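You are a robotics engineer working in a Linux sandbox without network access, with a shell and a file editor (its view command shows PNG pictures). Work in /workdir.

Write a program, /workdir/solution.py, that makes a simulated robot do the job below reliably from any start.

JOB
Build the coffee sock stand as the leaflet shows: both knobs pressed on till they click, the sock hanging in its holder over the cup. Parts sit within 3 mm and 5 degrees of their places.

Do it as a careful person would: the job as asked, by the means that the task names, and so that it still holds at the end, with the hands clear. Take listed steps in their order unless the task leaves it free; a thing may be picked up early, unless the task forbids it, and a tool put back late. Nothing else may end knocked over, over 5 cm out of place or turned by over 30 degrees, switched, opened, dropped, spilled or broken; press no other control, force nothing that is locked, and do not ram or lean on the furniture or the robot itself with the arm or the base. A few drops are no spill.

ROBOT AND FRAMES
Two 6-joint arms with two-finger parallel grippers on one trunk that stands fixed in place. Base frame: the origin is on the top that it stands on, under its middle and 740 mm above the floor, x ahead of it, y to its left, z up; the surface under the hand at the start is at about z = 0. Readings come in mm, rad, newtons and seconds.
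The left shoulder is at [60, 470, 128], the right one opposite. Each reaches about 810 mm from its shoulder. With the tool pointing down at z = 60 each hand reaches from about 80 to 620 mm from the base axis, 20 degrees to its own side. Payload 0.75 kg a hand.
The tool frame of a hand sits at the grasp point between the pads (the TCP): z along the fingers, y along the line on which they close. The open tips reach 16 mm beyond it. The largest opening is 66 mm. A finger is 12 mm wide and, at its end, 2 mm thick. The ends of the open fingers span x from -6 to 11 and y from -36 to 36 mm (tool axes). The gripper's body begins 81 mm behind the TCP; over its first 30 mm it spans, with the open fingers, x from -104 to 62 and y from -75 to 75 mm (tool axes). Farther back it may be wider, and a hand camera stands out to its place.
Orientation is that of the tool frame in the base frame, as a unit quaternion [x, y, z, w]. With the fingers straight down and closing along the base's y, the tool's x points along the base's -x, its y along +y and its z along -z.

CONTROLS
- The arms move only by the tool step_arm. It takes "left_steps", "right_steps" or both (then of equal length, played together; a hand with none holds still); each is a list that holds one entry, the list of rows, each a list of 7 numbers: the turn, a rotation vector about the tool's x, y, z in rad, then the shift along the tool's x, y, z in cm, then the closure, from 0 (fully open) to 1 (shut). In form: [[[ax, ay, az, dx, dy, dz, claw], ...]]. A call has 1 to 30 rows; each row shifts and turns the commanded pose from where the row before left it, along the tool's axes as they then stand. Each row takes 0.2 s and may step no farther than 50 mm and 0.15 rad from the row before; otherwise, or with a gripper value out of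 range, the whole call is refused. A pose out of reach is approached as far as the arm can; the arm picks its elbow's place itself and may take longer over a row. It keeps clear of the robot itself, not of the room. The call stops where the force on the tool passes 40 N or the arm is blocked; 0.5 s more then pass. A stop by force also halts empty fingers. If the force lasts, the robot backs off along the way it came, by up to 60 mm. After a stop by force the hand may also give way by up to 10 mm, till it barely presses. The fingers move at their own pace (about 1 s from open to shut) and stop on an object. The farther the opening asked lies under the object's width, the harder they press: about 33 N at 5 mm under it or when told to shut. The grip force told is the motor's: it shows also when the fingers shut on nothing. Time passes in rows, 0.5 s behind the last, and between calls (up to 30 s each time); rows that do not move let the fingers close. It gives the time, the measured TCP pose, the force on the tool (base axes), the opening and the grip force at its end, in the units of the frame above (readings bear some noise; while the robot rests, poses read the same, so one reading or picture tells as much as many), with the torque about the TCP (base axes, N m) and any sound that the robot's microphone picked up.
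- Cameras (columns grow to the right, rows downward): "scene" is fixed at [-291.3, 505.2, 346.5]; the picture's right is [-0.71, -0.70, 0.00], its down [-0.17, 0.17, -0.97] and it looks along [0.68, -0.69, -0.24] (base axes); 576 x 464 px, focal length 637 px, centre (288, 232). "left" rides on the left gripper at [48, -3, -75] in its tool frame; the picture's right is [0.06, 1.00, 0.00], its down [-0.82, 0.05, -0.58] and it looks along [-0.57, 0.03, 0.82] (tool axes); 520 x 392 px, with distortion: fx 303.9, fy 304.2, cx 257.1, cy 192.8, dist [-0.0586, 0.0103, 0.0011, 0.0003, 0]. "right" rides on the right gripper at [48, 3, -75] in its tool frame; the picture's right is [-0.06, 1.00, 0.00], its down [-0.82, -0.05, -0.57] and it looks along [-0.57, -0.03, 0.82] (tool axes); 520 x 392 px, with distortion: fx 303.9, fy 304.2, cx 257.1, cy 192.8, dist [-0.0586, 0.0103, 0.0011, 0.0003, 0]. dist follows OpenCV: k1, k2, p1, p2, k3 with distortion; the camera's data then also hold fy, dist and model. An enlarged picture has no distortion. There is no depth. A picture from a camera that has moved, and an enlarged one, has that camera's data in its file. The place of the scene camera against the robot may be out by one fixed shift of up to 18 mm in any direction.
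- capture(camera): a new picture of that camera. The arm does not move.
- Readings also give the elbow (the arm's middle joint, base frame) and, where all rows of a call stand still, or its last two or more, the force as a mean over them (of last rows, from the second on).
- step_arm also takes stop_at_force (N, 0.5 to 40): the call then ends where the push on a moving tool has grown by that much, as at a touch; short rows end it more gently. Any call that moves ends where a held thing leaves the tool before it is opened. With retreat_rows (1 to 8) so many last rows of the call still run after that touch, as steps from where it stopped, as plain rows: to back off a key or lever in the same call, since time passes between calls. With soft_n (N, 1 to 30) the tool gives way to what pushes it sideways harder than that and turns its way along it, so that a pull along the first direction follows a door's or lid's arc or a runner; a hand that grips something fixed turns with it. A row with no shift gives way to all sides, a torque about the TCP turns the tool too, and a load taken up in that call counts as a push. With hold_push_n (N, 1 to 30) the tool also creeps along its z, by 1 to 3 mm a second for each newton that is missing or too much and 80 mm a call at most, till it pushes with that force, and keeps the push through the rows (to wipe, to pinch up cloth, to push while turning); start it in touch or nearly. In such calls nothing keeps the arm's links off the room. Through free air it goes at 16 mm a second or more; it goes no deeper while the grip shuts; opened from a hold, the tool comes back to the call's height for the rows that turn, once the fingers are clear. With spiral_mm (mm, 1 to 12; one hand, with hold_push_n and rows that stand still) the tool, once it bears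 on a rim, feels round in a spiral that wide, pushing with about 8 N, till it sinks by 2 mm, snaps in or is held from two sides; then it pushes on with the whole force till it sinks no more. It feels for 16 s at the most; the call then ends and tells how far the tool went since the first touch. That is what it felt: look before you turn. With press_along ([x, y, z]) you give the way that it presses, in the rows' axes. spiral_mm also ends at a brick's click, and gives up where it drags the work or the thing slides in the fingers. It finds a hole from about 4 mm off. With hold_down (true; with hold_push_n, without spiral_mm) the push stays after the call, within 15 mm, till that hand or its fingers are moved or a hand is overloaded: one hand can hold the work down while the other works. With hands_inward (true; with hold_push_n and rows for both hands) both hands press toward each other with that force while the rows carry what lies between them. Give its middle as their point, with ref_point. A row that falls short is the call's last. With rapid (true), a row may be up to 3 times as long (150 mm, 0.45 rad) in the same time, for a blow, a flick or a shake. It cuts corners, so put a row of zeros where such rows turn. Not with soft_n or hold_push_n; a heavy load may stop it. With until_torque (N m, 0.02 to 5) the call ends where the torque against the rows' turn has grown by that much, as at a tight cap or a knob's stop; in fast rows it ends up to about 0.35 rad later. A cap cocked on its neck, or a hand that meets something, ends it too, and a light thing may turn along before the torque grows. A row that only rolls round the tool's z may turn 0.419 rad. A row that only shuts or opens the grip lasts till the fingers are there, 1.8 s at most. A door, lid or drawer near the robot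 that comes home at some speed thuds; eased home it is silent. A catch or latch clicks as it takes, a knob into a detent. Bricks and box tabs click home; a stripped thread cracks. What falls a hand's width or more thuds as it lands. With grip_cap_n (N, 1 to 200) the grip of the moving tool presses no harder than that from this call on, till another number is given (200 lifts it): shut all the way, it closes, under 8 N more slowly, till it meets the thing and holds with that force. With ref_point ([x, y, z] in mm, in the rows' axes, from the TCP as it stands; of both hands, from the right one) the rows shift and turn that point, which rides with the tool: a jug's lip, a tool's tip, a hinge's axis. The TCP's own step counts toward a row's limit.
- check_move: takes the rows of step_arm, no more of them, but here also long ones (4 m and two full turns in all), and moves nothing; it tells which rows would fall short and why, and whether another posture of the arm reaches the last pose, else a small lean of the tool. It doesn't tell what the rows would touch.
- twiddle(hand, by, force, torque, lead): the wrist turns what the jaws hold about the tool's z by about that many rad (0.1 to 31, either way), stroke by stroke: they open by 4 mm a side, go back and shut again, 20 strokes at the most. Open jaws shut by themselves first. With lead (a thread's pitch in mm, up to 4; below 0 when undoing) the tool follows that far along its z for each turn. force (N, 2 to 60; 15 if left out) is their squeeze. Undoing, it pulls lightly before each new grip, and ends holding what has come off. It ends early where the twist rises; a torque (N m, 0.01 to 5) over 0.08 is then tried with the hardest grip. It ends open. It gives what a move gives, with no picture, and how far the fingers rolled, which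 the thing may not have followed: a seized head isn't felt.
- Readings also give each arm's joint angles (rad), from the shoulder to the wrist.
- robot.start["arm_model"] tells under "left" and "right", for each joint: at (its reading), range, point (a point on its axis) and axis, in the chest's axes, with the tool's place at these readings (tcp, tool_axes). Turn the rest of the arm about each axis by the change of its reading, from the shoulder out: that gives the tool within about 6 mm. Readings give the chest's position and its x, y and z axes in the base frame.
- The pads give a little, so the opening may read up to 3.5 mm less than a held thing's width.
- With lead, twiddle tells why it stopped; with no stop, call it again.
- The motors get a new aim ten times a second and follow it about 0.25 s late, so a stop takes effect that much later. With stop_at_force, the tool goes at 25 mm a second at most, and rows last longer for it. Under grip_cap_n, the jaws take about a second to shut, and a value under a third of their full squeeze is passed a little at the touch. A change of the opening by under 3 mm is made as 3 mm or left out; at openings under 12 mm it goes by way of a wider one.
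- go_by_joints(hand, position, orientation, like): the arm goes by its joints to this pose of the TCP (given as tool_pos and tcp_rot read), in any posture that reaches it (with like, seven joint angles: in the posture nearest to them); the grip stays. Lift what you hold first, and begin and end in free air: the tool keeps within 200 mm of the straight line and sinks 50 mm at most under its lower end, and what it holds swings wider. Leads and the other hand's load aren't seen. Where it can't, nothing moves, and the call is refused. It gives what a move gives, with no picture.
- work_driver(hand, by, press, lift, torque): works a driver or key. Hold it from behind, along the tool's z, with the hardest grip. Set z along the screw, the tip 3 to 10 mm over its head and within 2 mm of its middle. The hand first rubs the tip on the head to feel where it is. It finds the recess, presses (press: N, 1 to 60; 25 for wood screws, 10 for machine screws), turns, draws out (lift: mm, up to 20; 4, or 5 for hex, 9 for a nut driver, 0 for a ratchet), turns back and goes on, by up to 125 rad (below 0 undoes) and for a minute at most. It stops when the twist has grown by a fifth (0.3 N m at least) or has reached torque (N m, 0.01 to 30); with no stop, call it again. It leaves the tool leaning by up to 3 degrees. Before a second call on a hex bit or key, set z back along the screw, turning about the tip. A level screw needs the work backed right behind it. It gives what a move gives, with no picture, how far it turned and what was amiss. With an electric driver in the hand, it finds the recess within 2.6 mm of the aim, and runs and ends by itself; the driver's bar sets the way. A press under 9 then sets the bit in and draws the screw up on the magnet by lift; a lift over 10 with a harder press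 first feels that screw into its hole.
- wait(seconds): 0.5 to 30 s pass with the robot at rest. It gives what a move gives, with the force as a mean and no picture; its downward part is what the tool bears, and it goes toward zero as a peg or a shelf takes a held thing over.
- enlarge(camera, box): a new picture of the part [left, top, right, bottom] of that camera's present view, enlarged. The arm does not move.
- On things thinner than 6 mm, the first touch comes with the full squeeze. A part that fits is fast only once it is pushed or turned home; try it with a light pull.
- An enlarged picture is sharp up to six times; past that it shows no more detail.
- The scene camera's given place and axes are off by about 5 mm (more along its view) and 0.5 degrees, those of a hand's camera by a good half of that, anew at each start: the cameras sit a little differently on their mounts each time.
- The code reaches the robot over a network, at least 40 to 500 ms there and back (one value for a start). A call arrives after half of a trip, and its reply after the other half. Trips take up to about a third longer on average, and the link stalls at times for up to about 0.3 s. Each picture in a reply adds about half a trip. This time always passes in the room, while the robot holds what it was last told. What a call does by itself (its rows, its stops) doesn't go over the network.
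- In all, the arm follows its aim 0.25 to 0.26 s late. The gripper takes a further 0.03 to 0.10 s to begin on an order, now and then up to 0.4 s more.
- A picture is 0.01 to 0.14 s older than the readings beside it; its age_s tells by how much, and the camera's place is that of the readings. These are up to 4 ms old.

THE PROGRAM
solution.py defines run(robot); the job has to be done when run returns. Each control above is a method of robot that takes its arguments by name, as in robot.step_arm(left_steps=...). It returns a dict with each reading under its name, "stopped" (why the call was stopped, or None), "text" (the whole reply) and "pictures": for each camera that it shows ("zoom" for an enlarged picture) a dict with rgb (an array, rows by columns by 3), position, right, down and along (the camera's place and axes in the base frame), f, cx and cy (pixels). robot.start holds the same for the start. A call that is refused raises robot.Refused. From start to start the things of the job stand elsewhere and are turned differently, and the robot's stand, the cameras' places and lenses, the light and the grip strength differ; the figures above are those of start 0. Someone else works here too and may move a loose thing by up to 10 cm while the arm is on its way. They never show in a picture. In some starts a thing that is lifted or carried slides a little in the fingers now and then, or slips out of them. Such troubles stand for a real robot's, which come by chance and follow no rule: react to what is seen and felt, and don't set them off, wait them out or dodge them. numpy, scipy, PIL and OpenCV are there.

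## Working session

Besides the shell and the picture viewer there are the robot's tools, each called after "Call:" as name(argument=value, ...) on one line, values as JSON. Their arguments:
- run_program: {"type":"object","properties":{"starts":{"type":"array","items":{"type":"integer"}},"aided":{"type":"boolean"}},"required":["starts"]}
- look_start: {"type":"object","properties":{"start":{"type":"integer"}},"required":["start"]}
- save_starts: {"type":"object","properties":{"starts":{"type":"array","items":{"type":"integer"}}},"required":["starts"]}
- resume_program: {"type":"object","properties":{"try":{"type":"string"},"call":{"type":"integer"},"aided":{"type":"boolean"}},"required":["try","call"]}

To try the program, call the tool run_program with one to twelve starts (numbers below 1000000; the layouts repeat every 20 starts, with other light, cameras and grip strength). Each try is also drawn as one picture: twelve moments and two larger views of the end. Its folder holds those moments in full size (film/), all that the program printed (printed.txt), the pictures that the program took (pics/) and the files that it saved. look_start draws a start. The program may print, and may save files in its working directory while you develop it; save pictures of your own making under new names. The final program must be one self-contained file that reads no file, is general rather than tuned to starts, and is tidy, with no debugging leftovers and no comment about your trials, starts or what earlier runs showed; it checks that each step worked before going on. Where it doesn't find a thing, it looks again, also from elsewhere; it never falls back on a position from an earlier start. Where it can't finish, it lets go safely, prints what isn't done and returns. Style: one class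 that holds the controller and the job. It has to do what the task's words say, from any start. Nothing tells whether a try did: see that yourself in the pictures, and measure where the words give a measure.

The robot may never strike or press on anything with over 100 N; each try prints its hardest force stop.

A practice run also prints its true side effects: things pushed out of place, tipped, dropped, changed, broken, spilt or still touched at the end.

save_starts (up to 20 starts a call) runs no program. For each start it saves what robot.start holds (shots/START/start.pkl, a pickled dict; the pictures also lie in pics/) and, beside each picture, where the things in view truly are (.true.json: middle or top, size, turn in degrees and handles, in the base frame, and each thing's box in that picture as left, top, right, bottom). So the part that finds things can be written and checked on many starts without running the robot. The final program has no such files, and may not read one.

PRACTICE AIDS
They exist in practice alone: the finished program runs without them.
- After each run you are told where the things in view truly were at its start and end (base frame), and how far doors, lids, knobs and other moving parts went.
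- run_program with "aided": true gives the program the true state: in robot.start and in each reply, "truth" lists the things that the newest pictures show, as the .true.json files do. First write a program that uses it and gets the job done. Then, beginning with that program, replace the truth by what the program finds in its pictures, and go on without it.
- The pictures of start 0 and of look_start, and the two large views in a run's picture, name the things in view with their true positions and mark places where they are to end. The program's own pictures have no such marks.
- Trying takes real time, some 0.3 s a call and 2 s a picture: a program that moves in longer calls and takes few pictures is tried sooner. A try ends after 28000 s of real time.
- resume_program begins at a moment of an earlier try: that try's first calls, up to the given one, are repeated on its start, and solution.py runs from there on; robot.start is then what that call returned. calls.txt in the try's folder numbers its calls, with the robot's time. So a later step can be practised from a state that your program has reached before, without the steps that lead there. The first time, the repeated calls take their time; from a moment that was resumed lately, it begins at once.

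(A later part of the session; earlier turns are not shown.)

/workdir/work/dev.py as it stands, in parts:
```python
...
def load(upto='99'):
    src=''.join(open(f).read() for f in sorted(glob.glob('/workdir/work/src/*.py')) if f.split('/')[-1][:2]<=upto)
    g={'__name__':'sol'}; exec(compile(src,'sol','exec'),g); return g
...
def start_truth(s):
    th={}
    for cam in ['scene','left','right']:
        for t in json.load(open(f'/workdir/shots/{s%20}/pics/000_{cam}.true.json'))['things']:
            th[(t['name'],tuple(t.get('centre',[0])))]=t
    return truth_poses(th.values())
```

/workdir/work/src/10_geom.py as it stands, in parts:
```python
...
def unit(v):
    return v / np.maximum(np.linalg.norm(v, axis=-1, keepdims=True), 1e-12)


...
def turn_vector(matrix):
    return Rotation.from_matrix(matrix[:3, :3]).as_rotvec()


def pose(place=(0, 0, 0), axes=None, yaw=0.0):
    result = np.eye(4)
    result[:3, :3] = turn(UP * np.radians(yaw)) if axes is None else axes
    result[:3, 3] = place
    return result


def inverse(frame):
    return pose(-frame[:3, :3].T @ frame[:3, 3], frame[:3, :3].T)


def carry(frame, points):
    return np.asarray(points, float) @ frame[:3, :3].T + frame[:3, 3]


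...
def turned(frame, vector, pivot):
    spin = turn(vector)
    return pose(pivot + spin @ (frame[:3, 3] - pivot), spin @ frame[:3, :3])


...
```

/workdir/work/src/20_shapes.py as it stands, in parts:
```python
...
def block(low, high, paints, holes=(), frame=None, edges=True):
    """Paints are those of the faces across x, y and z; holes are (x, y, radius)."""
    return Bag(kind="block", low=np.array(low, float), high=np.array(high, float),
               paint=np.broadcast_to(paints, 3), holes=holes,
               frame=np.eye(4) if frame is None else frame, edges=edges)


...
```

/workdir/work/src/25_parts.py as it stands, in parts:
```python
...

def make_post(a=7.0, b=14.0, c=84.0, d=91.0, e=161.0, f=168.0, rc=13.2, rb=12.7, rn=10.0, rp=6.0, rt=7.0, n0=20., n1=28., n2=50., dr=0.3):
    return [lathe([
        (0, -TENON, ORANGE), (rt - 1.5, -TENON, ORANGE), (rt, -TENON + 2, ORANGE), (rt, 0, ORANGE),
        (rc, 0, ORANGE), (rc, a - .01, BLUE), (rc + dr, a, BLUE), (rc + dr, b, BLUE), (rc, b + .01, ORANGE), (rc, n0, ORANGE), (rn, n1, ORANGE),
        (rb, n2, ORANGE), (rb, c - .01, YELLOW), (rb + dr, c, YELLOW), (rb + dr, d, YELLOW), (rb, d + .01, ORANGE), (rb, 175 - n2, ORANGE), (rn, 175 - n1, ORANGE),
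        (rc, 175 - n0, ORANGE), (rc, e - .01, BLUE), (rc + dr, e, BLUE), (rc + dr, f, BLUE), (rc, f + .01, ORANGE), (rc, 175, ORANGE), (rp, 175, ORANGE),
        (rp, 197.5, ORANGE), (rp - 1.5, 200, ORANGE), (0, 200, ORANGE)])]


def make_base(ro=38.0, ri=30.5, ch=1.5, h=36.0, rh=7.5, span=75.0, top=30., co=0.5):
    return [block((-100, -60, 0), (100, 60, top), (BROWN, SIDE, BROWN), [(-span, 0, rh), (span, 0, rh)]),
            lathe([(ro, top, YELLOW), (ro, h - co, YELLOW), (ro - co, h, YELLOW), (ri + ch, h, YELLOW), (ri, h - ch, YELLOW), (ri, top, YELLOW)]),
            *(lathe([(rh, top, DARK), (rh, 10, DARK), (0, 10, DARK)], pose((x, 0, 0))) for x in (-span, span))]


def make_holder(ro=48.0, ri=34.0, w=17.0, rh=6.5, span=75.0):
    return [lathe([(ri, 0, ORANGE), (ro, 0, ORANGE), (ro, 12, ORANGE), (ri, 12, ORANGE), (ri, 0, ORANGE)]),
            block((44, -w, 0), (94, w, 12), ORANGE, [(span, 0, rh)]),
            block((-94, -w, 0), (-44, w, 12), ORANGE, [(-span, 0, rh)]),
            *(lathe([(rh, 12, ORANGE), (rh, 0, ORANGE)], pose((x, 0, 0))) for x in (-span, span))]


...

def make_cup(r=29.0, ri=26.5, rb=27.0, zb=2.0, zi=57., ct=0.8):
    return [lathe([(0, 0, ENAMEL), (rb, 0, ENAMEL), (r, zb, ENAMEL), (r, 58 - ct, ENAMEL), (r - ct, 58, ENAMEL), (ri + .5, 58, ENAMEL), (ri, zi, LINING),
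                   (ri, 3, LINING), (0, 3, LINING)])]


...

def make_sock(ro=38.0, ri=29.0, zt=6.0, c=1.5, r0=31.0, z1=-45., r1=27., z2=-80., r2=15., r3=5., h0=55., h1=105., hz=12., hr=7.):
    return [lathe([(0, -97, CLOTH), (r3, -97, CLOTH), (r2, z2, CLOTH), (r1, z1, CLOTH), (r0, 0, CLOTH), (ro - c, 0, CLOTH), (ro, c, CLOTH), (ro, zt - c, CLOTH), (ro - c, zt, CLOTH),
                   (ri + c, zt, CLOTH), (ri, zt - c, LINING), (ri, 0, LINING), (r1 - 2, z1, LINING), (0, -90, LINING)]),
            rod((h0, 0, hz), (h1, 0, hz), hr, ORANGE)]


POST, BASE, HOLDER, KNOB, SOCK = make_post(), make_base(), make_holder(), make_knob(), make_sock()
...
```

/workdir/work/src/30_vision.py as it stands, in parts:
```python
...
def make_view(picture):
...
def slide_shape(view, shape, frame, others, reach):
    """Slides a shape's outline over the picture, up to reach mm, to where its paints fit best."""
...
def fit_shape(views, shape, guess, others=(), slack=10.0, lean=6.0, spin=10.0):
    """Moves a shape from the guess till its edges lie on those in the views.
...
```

```bash
cd /workdir/work; python3 - <<'E'
p='src/25_parts.py'; s=open(p).read()
s=s.replace("a=7.0, b=14.0, c=84.0, d=91.0, e=161.0, f=168.0, rc=13.2, rb=12.7, rn=10.0, rp=6.0, rt=7.0, n0=20., n1=28., n2=50.","a=6.6, b=13.6, c=83.8, d=90.9, e=161.3, f=168.4, rc=13.15, rb=12.55, rn=9.8, rp=5.8, rt=6.8, n0=18.6, n1=28., n2=51.")
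s=s.replace("ro=38.0, ri=30.5, ch=1.5, h=36.0, rh=7.5, span=75.0, top=30., co=0.5):","ro=38.1, ri=30.5, ch=1.2, h=36.0, rh=7.2, span=75.0, top=30., co=0.7, L=99.5, W=59.7):").replace("block((-100, -60, 0), (100, 60, top)","block((-L, -W, 0), (L, W, top)")
s=s.replace("ro=48.0, ri=34.0, w=17.0, rh=6.5, span=75.0):","ro=48.0, ri=34.1, w=16.2, rh=6.9, span=75.0, L=93.3):").replace("(94, w, 12)","(L, w, 12)").replace("(-94, -w, 0)","(-L, -w, 0)")
s=s.replace("ri=26.5, rb=27.0, zb=2.0, zi=57., ct=0.8","ri=26.1, rb=26.8, zb=3.0, zi=57.4, ct=0.7")
s=s.replace("ri=29.0, zt=6.0, c=1.5, r0=31.0, z1=-45., r1=27., z2=-80., r2=15., r3=5., h0=55., h1=105., hz=12., hr=7.","ri=28.0, zt=5.3, c=1.6, r0=29.5, z1=-45., r1=25.8, z2=-80., r2=13.6, r3=5., h0=54.3, h1=104.2, hz=12.3, hr=6.3")
open(p,'w').write(s)
E
cat > t3.py <<'E'
from dev import *
out=[]
for s in (4,7,16):
    L=pickle.load(open(f'/workdir/runs/007_start{s}/log.pkl','rb')); T=start_truth(s)
    for e in L:
        v=make_view(e['pic']); g=T['base']
        sc,g2=slide_shape(v,BASE,g,[],35)
        f=fit_shape([v],BASE,g2,slack=5); f=fit_shape([v],BASE,f.pose,slack=5)
        out.append((s,e['cam'],e['state'],v.frame,g,f.pose,f.support,f.doubt))
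pickle.dump(out,open('kin.pkl','wb'))
print(np.round([o[6] for o in out],2))
print(np.median([o[7] for o in out],0)*[57,57,57,1,1,1])
E
python3 t3.py
cat > t4.py <<'E'
from dev import *
from scipy.optimize import least_squares
O=pickle.load(open('kin.pkl','rb'))
def chain(model,q):
    T=np.eye(4); P=[];A=[]
    for i in (0,1,3,4,5,6):
        p=carry(T,np.array(model['point'][i])+[0,0,128]); a=T[:3,:3]@unit(np.array(model['axis'][i]))
        P.append(p);A.append(a); T=turned(T,a*(q[i]-model['at'][i]),p)
    return T@pose(np.array(model['tcp'])+[0,0,128],np.array(model['tool_axes']).T),np.array(P),np.array(A)
for s in (4,7,16):
  M=pickle.load(open(f'../shots/{s}/start.pkl','rb'))['arm_model']
  for h in('left','right'):
    rows=[];fk=[]
    for s_,cam,st,C,g,p,sup,db in O:
        if s_!=s or cam!=h or sup<0.6: continue
        T,P,A=chain(M[h],st[h+'_joint angles']); Tm=pose(st[h+'_tool_pos'],Rotation.from_quat(st[h+'_tcp_rot']).as_matrix())
        fk.append([*(T[:3,3]-Tm[:3,3]),*np.degrees(turn_vector(T@inverse(Tm)))])
        E=g@inverse(p)   # read -> true
        w=turn_vector(E); d=carry(E,Tm[:3,3])-Tm[:3,3]
        rows.append((Tm,P,A,w,d,st[h+'_joint angles'],g[:3,3],C))
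        if s==4 and len(rows)<12: print(h,np.array(st[h+'_joint angles'])[[0,1,3,4,5,6]],'w',np.degrees(w),'wtool',np.degrees(Tm[:3,:3].T@w),'d',d,'dtool',Tm[:3,:3].T@d)
    print(s,h,len(rows),'fk err sd',np.std(fk,0))
E
python3 t4.py
```

```text
[0.9  0.91 0.91 0.86 0.81 0.94 0.93 0.81 0.94 0.89 0.9  0.88 0.84 0.88 0.88 0.87 0.9  0.89 0.94 0.86 0.84 0.91 0.88 0.8  0.79 0.81 0.87 0.77 0.86 0.9  0.83 0.87 0.93 0.85 0.82 0.92 0.89 0.9  0.84
 0.9  0.91 0.99 0.91 0.87 0.84 0.91 0.89 0.87 0.86 0.86 0.83 0.91 0.92 0.87 0.9  0.81 0.94 0.86 0.83 0.86 0.89 0.93 0.87 0.9  0.94 0.89 0.85 0.79 0.75 0.76 0.9  0.8  0.75 0.78 0.84 0.82 0.79 0.79
 0.71 0.64 0.75 0.76 0.84 0.85 0.8  0.77 0.84 0.74 0.87 0.92 0.9  0.92 0.84 0.83 0.89 0.95 0.89 0.87 0.82 0.96 0.87 0.9  0.91 0.95 0.84 0.9  0.93 0.86 0.9  0.93 0.84 0.77 0.83 0.8  0.79 0.9  0.89
 0.85 0.84 0.94 0.8  0.82 0.9  0.81 0.85 0.79 0.79 0.89 0.81 0.85 0.79 0.93]
[0.4  0.45 0.22 0.38 0.49 0.64]
left [ 1.47  0.29  1.25 -0.36  1.43  1.55] w [-0.01 -2.2   3.68] wtool [-1.12 -2.71 -3.13] d [5.6  0.88 0.34] dtool [-5.41  0.64  1.63]
left [ 1.25  0.01  1.75 -0.06  0.95 -0.12] w [ 1.34 -0.55  3.04] wtool [-1.91  1.53 -2.31] d [ 0.46  0.03 -2.17] dtool [0.84 0.22 2.04]
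left [ 1.11 -0.05  1.84  0.04  0.97  0.27] w [ 2.42 -1.35  3.16] wtool [-3.59  0.47 -2.14] d [-1.43 -1.58 -0.05] dtool [-0.11 -2.09  0.4 ]
left [ 1.06 -0.36  2.16  0.15  0.89 -0.63] w [2.46 0.61 2.48] wtool [-0.37  2.77 -2.18] d [-1.06  2.84  2.49] dtool [ 1.36 -0.74 -3.6 ]
left [ 1.1  -0.11  1.89  0.07  0.87  0.19] w [ 2.01 -0.14  2.77] wtool [-2.55  1.05 -2.04] d [-0.72 -0.11  0.57] dtool [ 0.1  -0.72 -0.58]
left [ 1.22 -0.11  1.73 -0.04  1.32  0.4 ] w [ 1.59 -0.85  3.73] wtool [-2.42  0.43 -3.33] d [ 4.05  0.07 -0.67] dtool [-2.51  3.08  1.06]
left [ 1.01 -0.14  1.91  0.25  0.92 -0.7 ] w [2.58 0.37 2.64] wtool [-0.8   2.79 -2.31] d [-2.94  1.16  0.22] dtool [ 0.77 -2.92 -0.94]
left [ 1.2   0.36  0.99 -0.01  1.71  0.1 ] w [ 1.83 -0.54  4.2 ] wtool [-1.65  1.41 -4.07] d [5.32 0.62 0.47] dtool [-1.9   5.02 -0.29]
left [ 1.16  0.16  1.53  0.03  1.2  -0.32] w [ 2.05 -0.23  3.19] wtool [-1.19  2.16 -2.89] d [ 1.93  1.22 -0.41] dtool [1.11 2.02 0.25]
left [ 1.19  0.25  1.31 -0.04  1.35  0.51] w [ 1.57 -0.72  3.34] wtool [-2.36  0.19 -2.92] d [ 4.81  0.74 -0.56] dtool [-3.09  3.68  0.98]
left [ 1.2   0.43  1.09  0.    1.57 -0.48] w [ 1.99 -0.04  3.75] wtool [ 0.01  2.07 -3.71] d [5.03 2.07 0.87] dtool [ 2.56  4.8  -0.88]
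4 left 22 fk err sd [0.36 0.21 0.28 0.07 0.07 0.07]
right [ 1.19  0.1   1.57 -0.02  1.42 -0.17] w [-2.51 -1.89  3.41] wtool [ 2.19  1.98 -3.58] d [-0.75 -6.72  1.69] dtool [ 6.64 -0.7  -2.  ]
right [ 1.    0.07  1.53  0.05  1.42 -0.09] w [-2.43  0.29  3.32] wtool [ 0.43  2.42 -3.31] d [ 3.9  -6.14  2.26] dtool [ 3.28 -6.19 -2.97]
right [ 1.04 -0.36  2.    0.04  1.06  0.18] w [-3.14 -1.93  3.07] wtool [ 1.99  1.52 -4.09] d [-1.62 -4.14 -0.16] dtool [ 3.84 -1.42 -1.74]
right [1.28 0.19 1.22 0.07 1.78 0.96] w [-1.93 -0.94  3.23] wtool [ 2.41 -0.27 -3.03] d [ 2.19 -3.3   2.63] dtool [-0.76 -3.83 -2.71]
right [ 0.63 -0.43  2.21  0.51  0.98 -0.7 ] w [-2.63 -0.7   3.82] wtool [-0.49  2.76 -3.76] d [-1.88 -7.01  0.92] dtool [ 5.43 -0.77 -4.84]
right [ 0.8  -0.33  1.96  0.18  1.26 -0.37] w [-2.89 -0.88  3.29] wtool [ 0.99  2.51 -3.56] d [-0.95 -6.6   3.02] dtool [ 5.19 -1.63 -4.9 ]
right [ 1.06 -0.02  1.53  0.02  1.5  -0.26] w [-2.46 -0.31  3.11] wtool [ 0.47  2.27 -3.23] d [ 3.36 -7.23  2.83] dtool [ 5.73 -5.08 -3.59]
right [ 1.31 -0.21  1.75 -0.08  1.49  0.82] w [-2.6  -1.32  3.13] wtool [ 2.49  0.16 -3.48] d [ 2.47 -3.01  2.36] dtool [-1.04 -3.76 -2.34]
right [ 0.83 -0.15  1.68  0.11  1.49 -0.78] w [-2.66  0.06  3.24] wtool [-0.67  2.63 -3.2 ] d [ 3.95 -7.6   3.57] dtool [ 7.03 -3.75 -4.75]
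right [ 0.63 -0.27  2.03  0.4   1.17 -1.45] w [-2.49 -0.5   3.81] wtool [-2.02  2.03 -3.57] d [ 2.18 -8.92  1.89] dtool [ 7.53  0.89 -5.51]
right [1.13 0.2  1.29 0.02 1.74 0.26] w [-1.89 -0.37  3.06] wtool [ 1.78  1.2  -2.91] d [ 1.38 -5.59  3.69] dtool [ 3.76 -4.65 -3.32]
4 right 22 fk err sd [0.22 0.21 0.23 0.06 0.06 0.06]
7 left 22 fk err sd [0.34 0.19 0.31 0.07 0.07 0.06]
7 right 22 fk err sd [0.23 0.19 0.27 0.06 0.08 0.07]
16 left 22 fk err sd [0.36 0.24 0.38 0.09 0.06 0.07]
16 right 22 fk err sd [0.26 0.21 0.21 0.07 0.06 0.06]
```

```bash
cd /workdir; ls; ls work work/src runs; cat work/src/10_geom.py work/src/20_shapes.py work/src/25_parts.py
```

```text
pics
runs
shots
solution.py
start0
work
runs:
002_start1
003_start10
004_start0
005_start0
006_start10
006_start19
006_start4
006_start8
007_start16
007_start4
007_start7

work:
calib.py
dev.py
fits.pkl
g.png
g2.png
grid.py
kin.pkl
list.py
m_left0.png
m_left1.png
m_right0.png
m_right1.png
m_scene0.png
m_scene1.png
meas.py
meas2.py
mini.py
mont.py
rect0.png
rect1.png
rect2.png
rect3.png
src
t1.py
t2.py
t3.py
t4.py

work/src:
10_geom.py
20_shapes.py
25_parts.py
30_vision.py
from types import SimpleNamespace as Bag

import cv2
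import numpy as np
from scipy.spatial.transform import Rotation

# ---------------------------------------------------------------------------
# Poses: 4 x 4 matrices, in mm
# ---------------------------------------------------------------------------

UP = np.array([0.0, 0.0, 1.0])


def unit(v):
    return v / np.maximum(np.linalg.norm(v, axis=-1, keepdims=True), 1e-12)


def turn(vector):
    return cv2.Rodrigues(np.asarray(vector, float))[0]


def turn_vector(matrix):
    return Rotation.from_matrix(matrix[:3, :3]).as_rotvec()


def pose(place=(0, 0, 0), axes=None, yaw=0.0):
    result = np.eye(4)
    result[:3, :3] = turn(UP * np.radians(yaw)) if axes is None else axes
    result[:3, 3] = place
    return result


def inverse(frame):
    return pose(-frame[:3, :3].T @ frame[:3, 3], frame[:3, :3].T)


def carry(frame, points):
    return np.asarray(points, float) @ frame[:3, :3].T + frame[:3, 3]


def shifted(frame, shift):
    return pose(frame[:3, 3] + shift, frame[:3, :3])


def turned(frame, vector, pivot):
    spin = turn(vector)
    return pose(pivot + spin @ (frame[:3, 3] - pivot), spin @ frame[:3, :3])


def wrap(degrees, period=360.0):
    return (degrees + period / 2) % period - period / 2


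def heading(vector):
    return np.degrees(np.arctan2(vector[1], vector[0]))


def yaw_of(frame):
    return heading(frame[:3, 0])


def tilt_of(frame):
    return np.degrees(np.arccos(np.clip(frame[2, 2], -1, 1)))


def turn_between(a, b):
    """The shortest turn that takes direction a to direction b."""
    axis = np.cross(a, b)
    return unit(axis) * np.arctan2(np.linalg.norm(axis), a @ b)


def direction(azimuth, dip=0.0):
    a, d = np.radians([azimuth, dip])
    return np.array([np.cos(a) * np.cos(d), np.sin(a) * np.cos(d), -np.sin(d)])


def tool_axes(azimuth, dip):
    """Fingers pointing along the azimuth and dipping so far, closing level."""
    y, z = direction(azimuth + 90), direction(azimuth, dip)
    return np.column_stack([np.cross(y, z), y, z])


# ---------------------------------------------------------------------------
# Shapes: unions of turned profiles and drilled blocks, with a paint on each face
# ---------------------------------------------------------------------------

(NONE, ORANGE, BLUE, YELLOW, BROWN, SIDE, DARK, RED, CLOTH, ENAMEL, LINING, STEEL, BOARD,
 BLACK, TAN) = range(15)


def lathe(rows, frame=None, edges=True):
    """Rows are (radius, height, paint of the face up to the next row), the solid to the left."""
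    rows = np.array(rows, float)
    return Bag(kind="lathe", r=rows[:, 0], z=rows[:, 1], paint=rows[:-1, 2].astype(int),
               frame=np.eye(4) if frame is None else frame, edges=edges)


def block(low, high, paints, holes=(), frame=None, edges=True):
    """Paints are those of the faces across x, y and z; holes are (x, y, radius)."""
    return Bag(kind="block", low=np.array(low, float), high=np.array(high, float),
               paint=np.broadcast_to(paints, 3), holes=holes,
               frame=np.eye(4) if frame is None else frame, edges=edges)


def rod(start, end, radius, paint, edges=True):
    start, end = np.array(start, float), np.array(end, float)
    length = np.linalg.norm(end - start)
    frame = pose(start, turn(turn_between(UP, unit(end - start))))
    return lathe([(0, 0, paint), (radius, 0, paint), (radius, length, paint), (0, length, paint)],
                 frame, edges)


def cast_lathe(part, eye, rays):
    r0, r1, z0, z1 = part.r[:-1], part.r[1:], part.z[:-1], part.z[1:]
    flat = np.abs(z1 - z0) < 1e-6
    slope = (r1 - r0) / np.where(flat, 1, z1 - z0)
    dx, dy, dz = rays[:, 0:1], rays[:, 1:2], rays[:, 2:3] + 1e-12
    at_eye = r0 + slope * (eye[2] - z0)
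    a = dx * dx + dy * dy - (slope * dz) ** 2 + 1e-12
    b = eye[0] * dx + eye[1] * dy - at_eye * slope * dz
    square = b * b - a * (eye[0] ** 2 + eye[1] ** 2 - at_eye ** 2)
    root = np.sqrt(np.maximum(square, 0))
    depth = (z0 - eye[2]) / dz
    out = np.hypot(eye[0] + depth * dx, eye[1] + depth * dy)
    depth = np.where(flat & (depth > 0) & ((out - r0) * (out - r1) <= 0), depth, np.inf)
    for t in ((-b - root) / a, (-b + root) / a):
        z = eye[2] + t * dz
        hit = ~flat & (square > 0) & (t > 0) & ((z - z0) * (z - z1) <= 0)
        depth = np.where(hit, np.minimum(depth, t), depth)
    return depth.min(1), part.paint[depth.argmin(1)]


def cast_block(part, eye, rays):
    t0, t1 = (part.low - eye) / (rays + 1e-12), (part.high - eye) / (rays + 1e-12)
    near = np.minimum(t0, t1)
    depth, face = near.max(1), near.argmax(1)
    hit = (depth < np.maximum(t0, t1).min(1)) & (depth > 0)
    spot = eye + depth[:, None] * rays
    for x, y, radius in part.holes:
        hit &= np.hypot(spot[:, 0] - x, spot[:, 1] - y) > radius
    return np.where(hit, depth, np.inf), part.paint[face]


def cast(bodies, eye, rays):
    """Depth and paint of what each ray meets first among the (shape, pose) pairs."""
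    depth, paint = np.full(len(rays), np.inf), np.full(len(rays), NONE)
    for shape, frame in bodies:
        for part in shape:
            back = inverse(frame @ part.frame)
            caster = cast_lathe if part.kind == "lathe" else cast_block
            d, p = caster(part, carry(back, eye), rays @ back[:3, :3].T)
            nearer = d < depth
            depth, paint = np.where(nearer, d, depth), np.where(nearer, p, paint)
    return depth, paint


def lathe_edges(part, eye, gap):
    points, tangents = [], []
    faces = unit(np.column_stack([np.diff(part.z), -np.diff(part.r)]))
    away, bearing = np.hypot(eye[0], eye[1]), np.arctan2(eye[1], eye[0])
    for i, (r, z) in enumerate(zip(part.r, part.z)):
        if r < 0.5:
            continue
        angle = np.linspace(0, 2 * np.pi, int(np.clip(2 * np.pi * r / gap, 16, 160)), False)
        beside = [j for j in (i - 1, i) if 0 <= j < len(faces)]
        facing = np.array([faces[j, 0] * (away * np.cos(angle - bearing) - r)
                           + faces[j, 1] * (eye[2] - z) > 0 for j in beside])
        if len(beside) == 2:
            painted = part.paint[i - 1] != part.paint[i]
            angle = angle[facing.any(0) if painted else facing[0] != facing[1]]
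        points.append(np.column_stack([r * np.cos(angle), r * np.sin(angle), z + 0 * angle]))
        tangents.append(np.column_stack([-np.sin(angle), np.cos(angle), 0 * angle]))
    for j, (out, up) in enumerate(faces):
        length = np.hypot(part.r[j + 1] - part.r[j], part.z[j + 1] - part.z[j])
        cosine = (out * part.r[j] - up * (eye[2] - part.z[j])) / (out * away + 1e-9)
        if out < 0.05 or abs(cosine) >= 1 or length < 1:
            continue
        count = int(np.ceil(length / gap))
        share = (np.arange(count)[:, None] + 0.5) / count
        for angle in bearing + np.arccos(cosine) * np.array([-1, 1]):
            a, b = (np.array([part.r[k] * np.cos(angle), part.r[k] * np.sin(angle), part.z[k]])
                    for k in (j, j + 1))
            points.append(a + share * (b - a))
            tangents.append(np.tile(unit(b - a), (count, 1)))
    return np.vstack(points), np.vstack(tangents)


def block_edges(part, eye, gap):
    points, tangents = [np.zeros((0, 3))], [np.zeros((0, 3))]
    ends = np.array([part.low, part.high])
    facing = np.array([eye < part.low, eye > part.high])
    for axis, u, v in ((0, 1, 2), (1, 2, 0), (2, 0, 1)):
        count = int(np.ceil((part.high[axis] - part.low[axis]) / (1.5 * gap)))
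        for i, j in ((0, 0), (0, 1), (1, 0), (1, 1)):
            if facing[i, u] or facing[j, v]:
                line = np.zeros((count, 3))
                line[:, axis] = np.linspace(*ends[:, axis], 2 * count + 1)[1::2]
                line[:, u], line[:, v] = ends[i, u], ends[j, v]
                points.append(line)
                tangents.append(np.tile(np.eye(3)[axis], (count, 1)))
    return np.vstack(points), np.vstack(tangents)


def shape_edges(shape, frame, eye, gap):
    """Points and tangents on the outlines and paint borders of a shape, as seen from the eye."""
    points, tangents = [], []
    for part in shape:
        if part.edges:
            place = frame @ part.frame
            finder = lathe_edges if part.kind == "lathe" else block_edges
            p, t = finder(part, carry(inverse(place), eye), gap)
            points.append(carry(place, p))
            tangents.append(t @ place[:3, :3].T)
    return np.vstack(points), np.vstack(tangents)


# The kit. Each part's origin is in the middle of the face that it rests on when built in.
SPAN = 75.0             # from the middle of the base or the holder to a hole
BASE_TOP = 30.0
POST_SHOULDER = 175.0
POST_TIP = 200.0
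TENON = 18.0
HOLDER_THICK = 12.0
BOARD_TOP = 10.0


def make_post(a=6.6, b=13.6, c=83.8, d=90.9, e=161.3, f=168.4, rc=13.15, rb=12.55, rn=9.8, rp=5.8, rt=6.8, n0=18.6, n1=28., n2=51., dr=0.3):
    return [lathe([
        (0, -TENON, ORANGE), (rt - 1.5, -TENON, ORANGE), (rt, -TENON + 2, ORANGE), (rt, 0, ORANGE),
        (rc, 0, ORANGE), (rc, a - .01, BLUE), (rc + dr, a, BLUE), (rc + dr, b, BLUE), (rc, b + .01, ORANGE), (rc, n0, ORANGE), (rn, n1, ORANGE),
        (rb, n2, ORANGE), (rb, c - .01, YELLOW), (rb + dr, c, YELLOW), (rb + dr, d, YELLOW), (rb, d + .01, ORANGE), (rb, 175 - n2, ORANGE), (rn, 175 - n1, ORANGE),
        (rc, 175 - n0, ORANGE), (rc, e - .01, BLUE), (rc + dr, e, BLUE), (rc + dr, f, BLUE), (rc, f + .01, ORANGE), (rc, 175, ORANGE), (rp, 175, ORANGE),
        (rp, 197.5, ORANGE), (rp - 1.5, 200, ORANGE), (0, 200, ORANGE)])]


def make_base(ro=38.1, ri=30.5, ch=1.2, h=36.0, rh=7.2, span=75.0, top=30., co=0.7, L=99.5, W=59.7):
    return [block((-L, -W, 0), (L, W, top), (BROWN, SIDE, BROWN), [(-span, 0, rh), (span, 0, rh)]),
            lathe([(ro, top, YELLOW), (ro, h - co, YELLOW), (ro - co, h, YELLOW), (ri + ch, h, YELLOW), (ri, h - ch, YELLOW), (ri, top, YELLOW)]),
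            *(lathe([(rh, top, DARK), (rh, 10, DARK), (0, 10, DARK)], pose((x, 0, 0))) for x in (-span, span))]


def make_holder(ro=48.0, ri=34.1, w=16.2, rh=6.9, span=75.0, L=93.3):
    return [lathe([(ri, 0, ORANGE), (ro, 0, ORANGE), (ro, 12, ORANGE), (ri, 12, ORANGE), (ri, 0, ORANGE)]),
            block((44, -w, 0), (L, w, 12), ORANGE, [(span, 0, rh)]),
            block((-L, -w, 0), (-44, w, 12), ORANGE, [(-span, 0, rh)]),
            *(lathe([(rh, 12, ORANGE), (rh, 0, ORANGE)], pose((x, 0, 0))) for x in (-span, span))]


def make_knob(r=13.0, r1=12.6, r2=12.2, z2=22.0, r3=7.0, z3=26.0, z1=14.):
    return [lathe([(0, 0, RED), (r, 0, RED), (r, z1, RED), (r1, z1 + .1, RED), (r2, z2, RED), (r3, z3, RED), (0, 27, RED)])]


def make_cup(r=29.0, ri=26.1, rb=26.8, zb=3.0, zi=57.4, ct=0.7):
    return [lathe([(0, 0, ENAMEL), (rb, 0, ENAMEL), (r, zb, ENAMEL), (r, 58 - ct, ENAMEL), (r - ct, 58, ENAMEL), (ri + .5, 58, ENAMEL), (ri, zi, LINING),
                   (ri, 3, LINING), (0, 3, LINING)])]


def make_ear(x1=45., z1=50., x2=57., z2=45., x3=61., z3=33., x4=56., z4=21., x5=44., z5=15., z0=48., z6=13., r=5.):
    p = [(28, 0, z0), (x1, 0, z1), (x2, 0, z2), (x3, 0, z3), (x4, 0, z4), (x5, 0, z5), (28, 0, z6)]
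    return [lathe([(r, 0, ENAMEL), (r, np.linalg.norm(np.subtract(b, a)), ENAMEL)], rod(a, b, r, ENAMEL).frame) for a, b in zip(p, p[1:])]


def make_sock(ro=38.0, ri=28.0, zt=5.3, c=1.6, r0=29.5, z1=-45., r1=25.8, z2=-80., r2=13.6, r3=5., h0=54.3, h1=104.2, hz=12.3, hr=6.3):
    return [lathe([(0, -97, CLOTH), (r3, -97, CLOTH), (r2, z2, CLOTH), (r1, z1, CLOTH), (r0, 0, CLOTH), (ro - c, 0, CLOTH), (ro, c, CLOTH), (ro, zt - c, CLOTH), (ro - c, zt, CLOTH),
                   (ri + c, zt, CLOTH), (ri, zt - c, LINING), (ri, 0, LINING), (r1 - 2, z1, LINING), (0, -90, LINING)]),
            rod((h0, 0, hz), (h1, 0, hz), hr, ORANGE)]


POST, BASE, HOLDER, KNOB, SOCK = make_post(), make_base(), make_holder(), make_knob(), make_sock()
CUP = make_cup() + make_ear()
SOCKET = [lathe([(13.8, -20, TAN), (13.8, 0, TAN), (0, 0, TAN)], edges=False)]
CAN = [lathe([(37.5, -100, STEEL), (37.5, 0, STEEL), (35, 0, STEEL), (35, -100, STEEL)], edges=False)]
```

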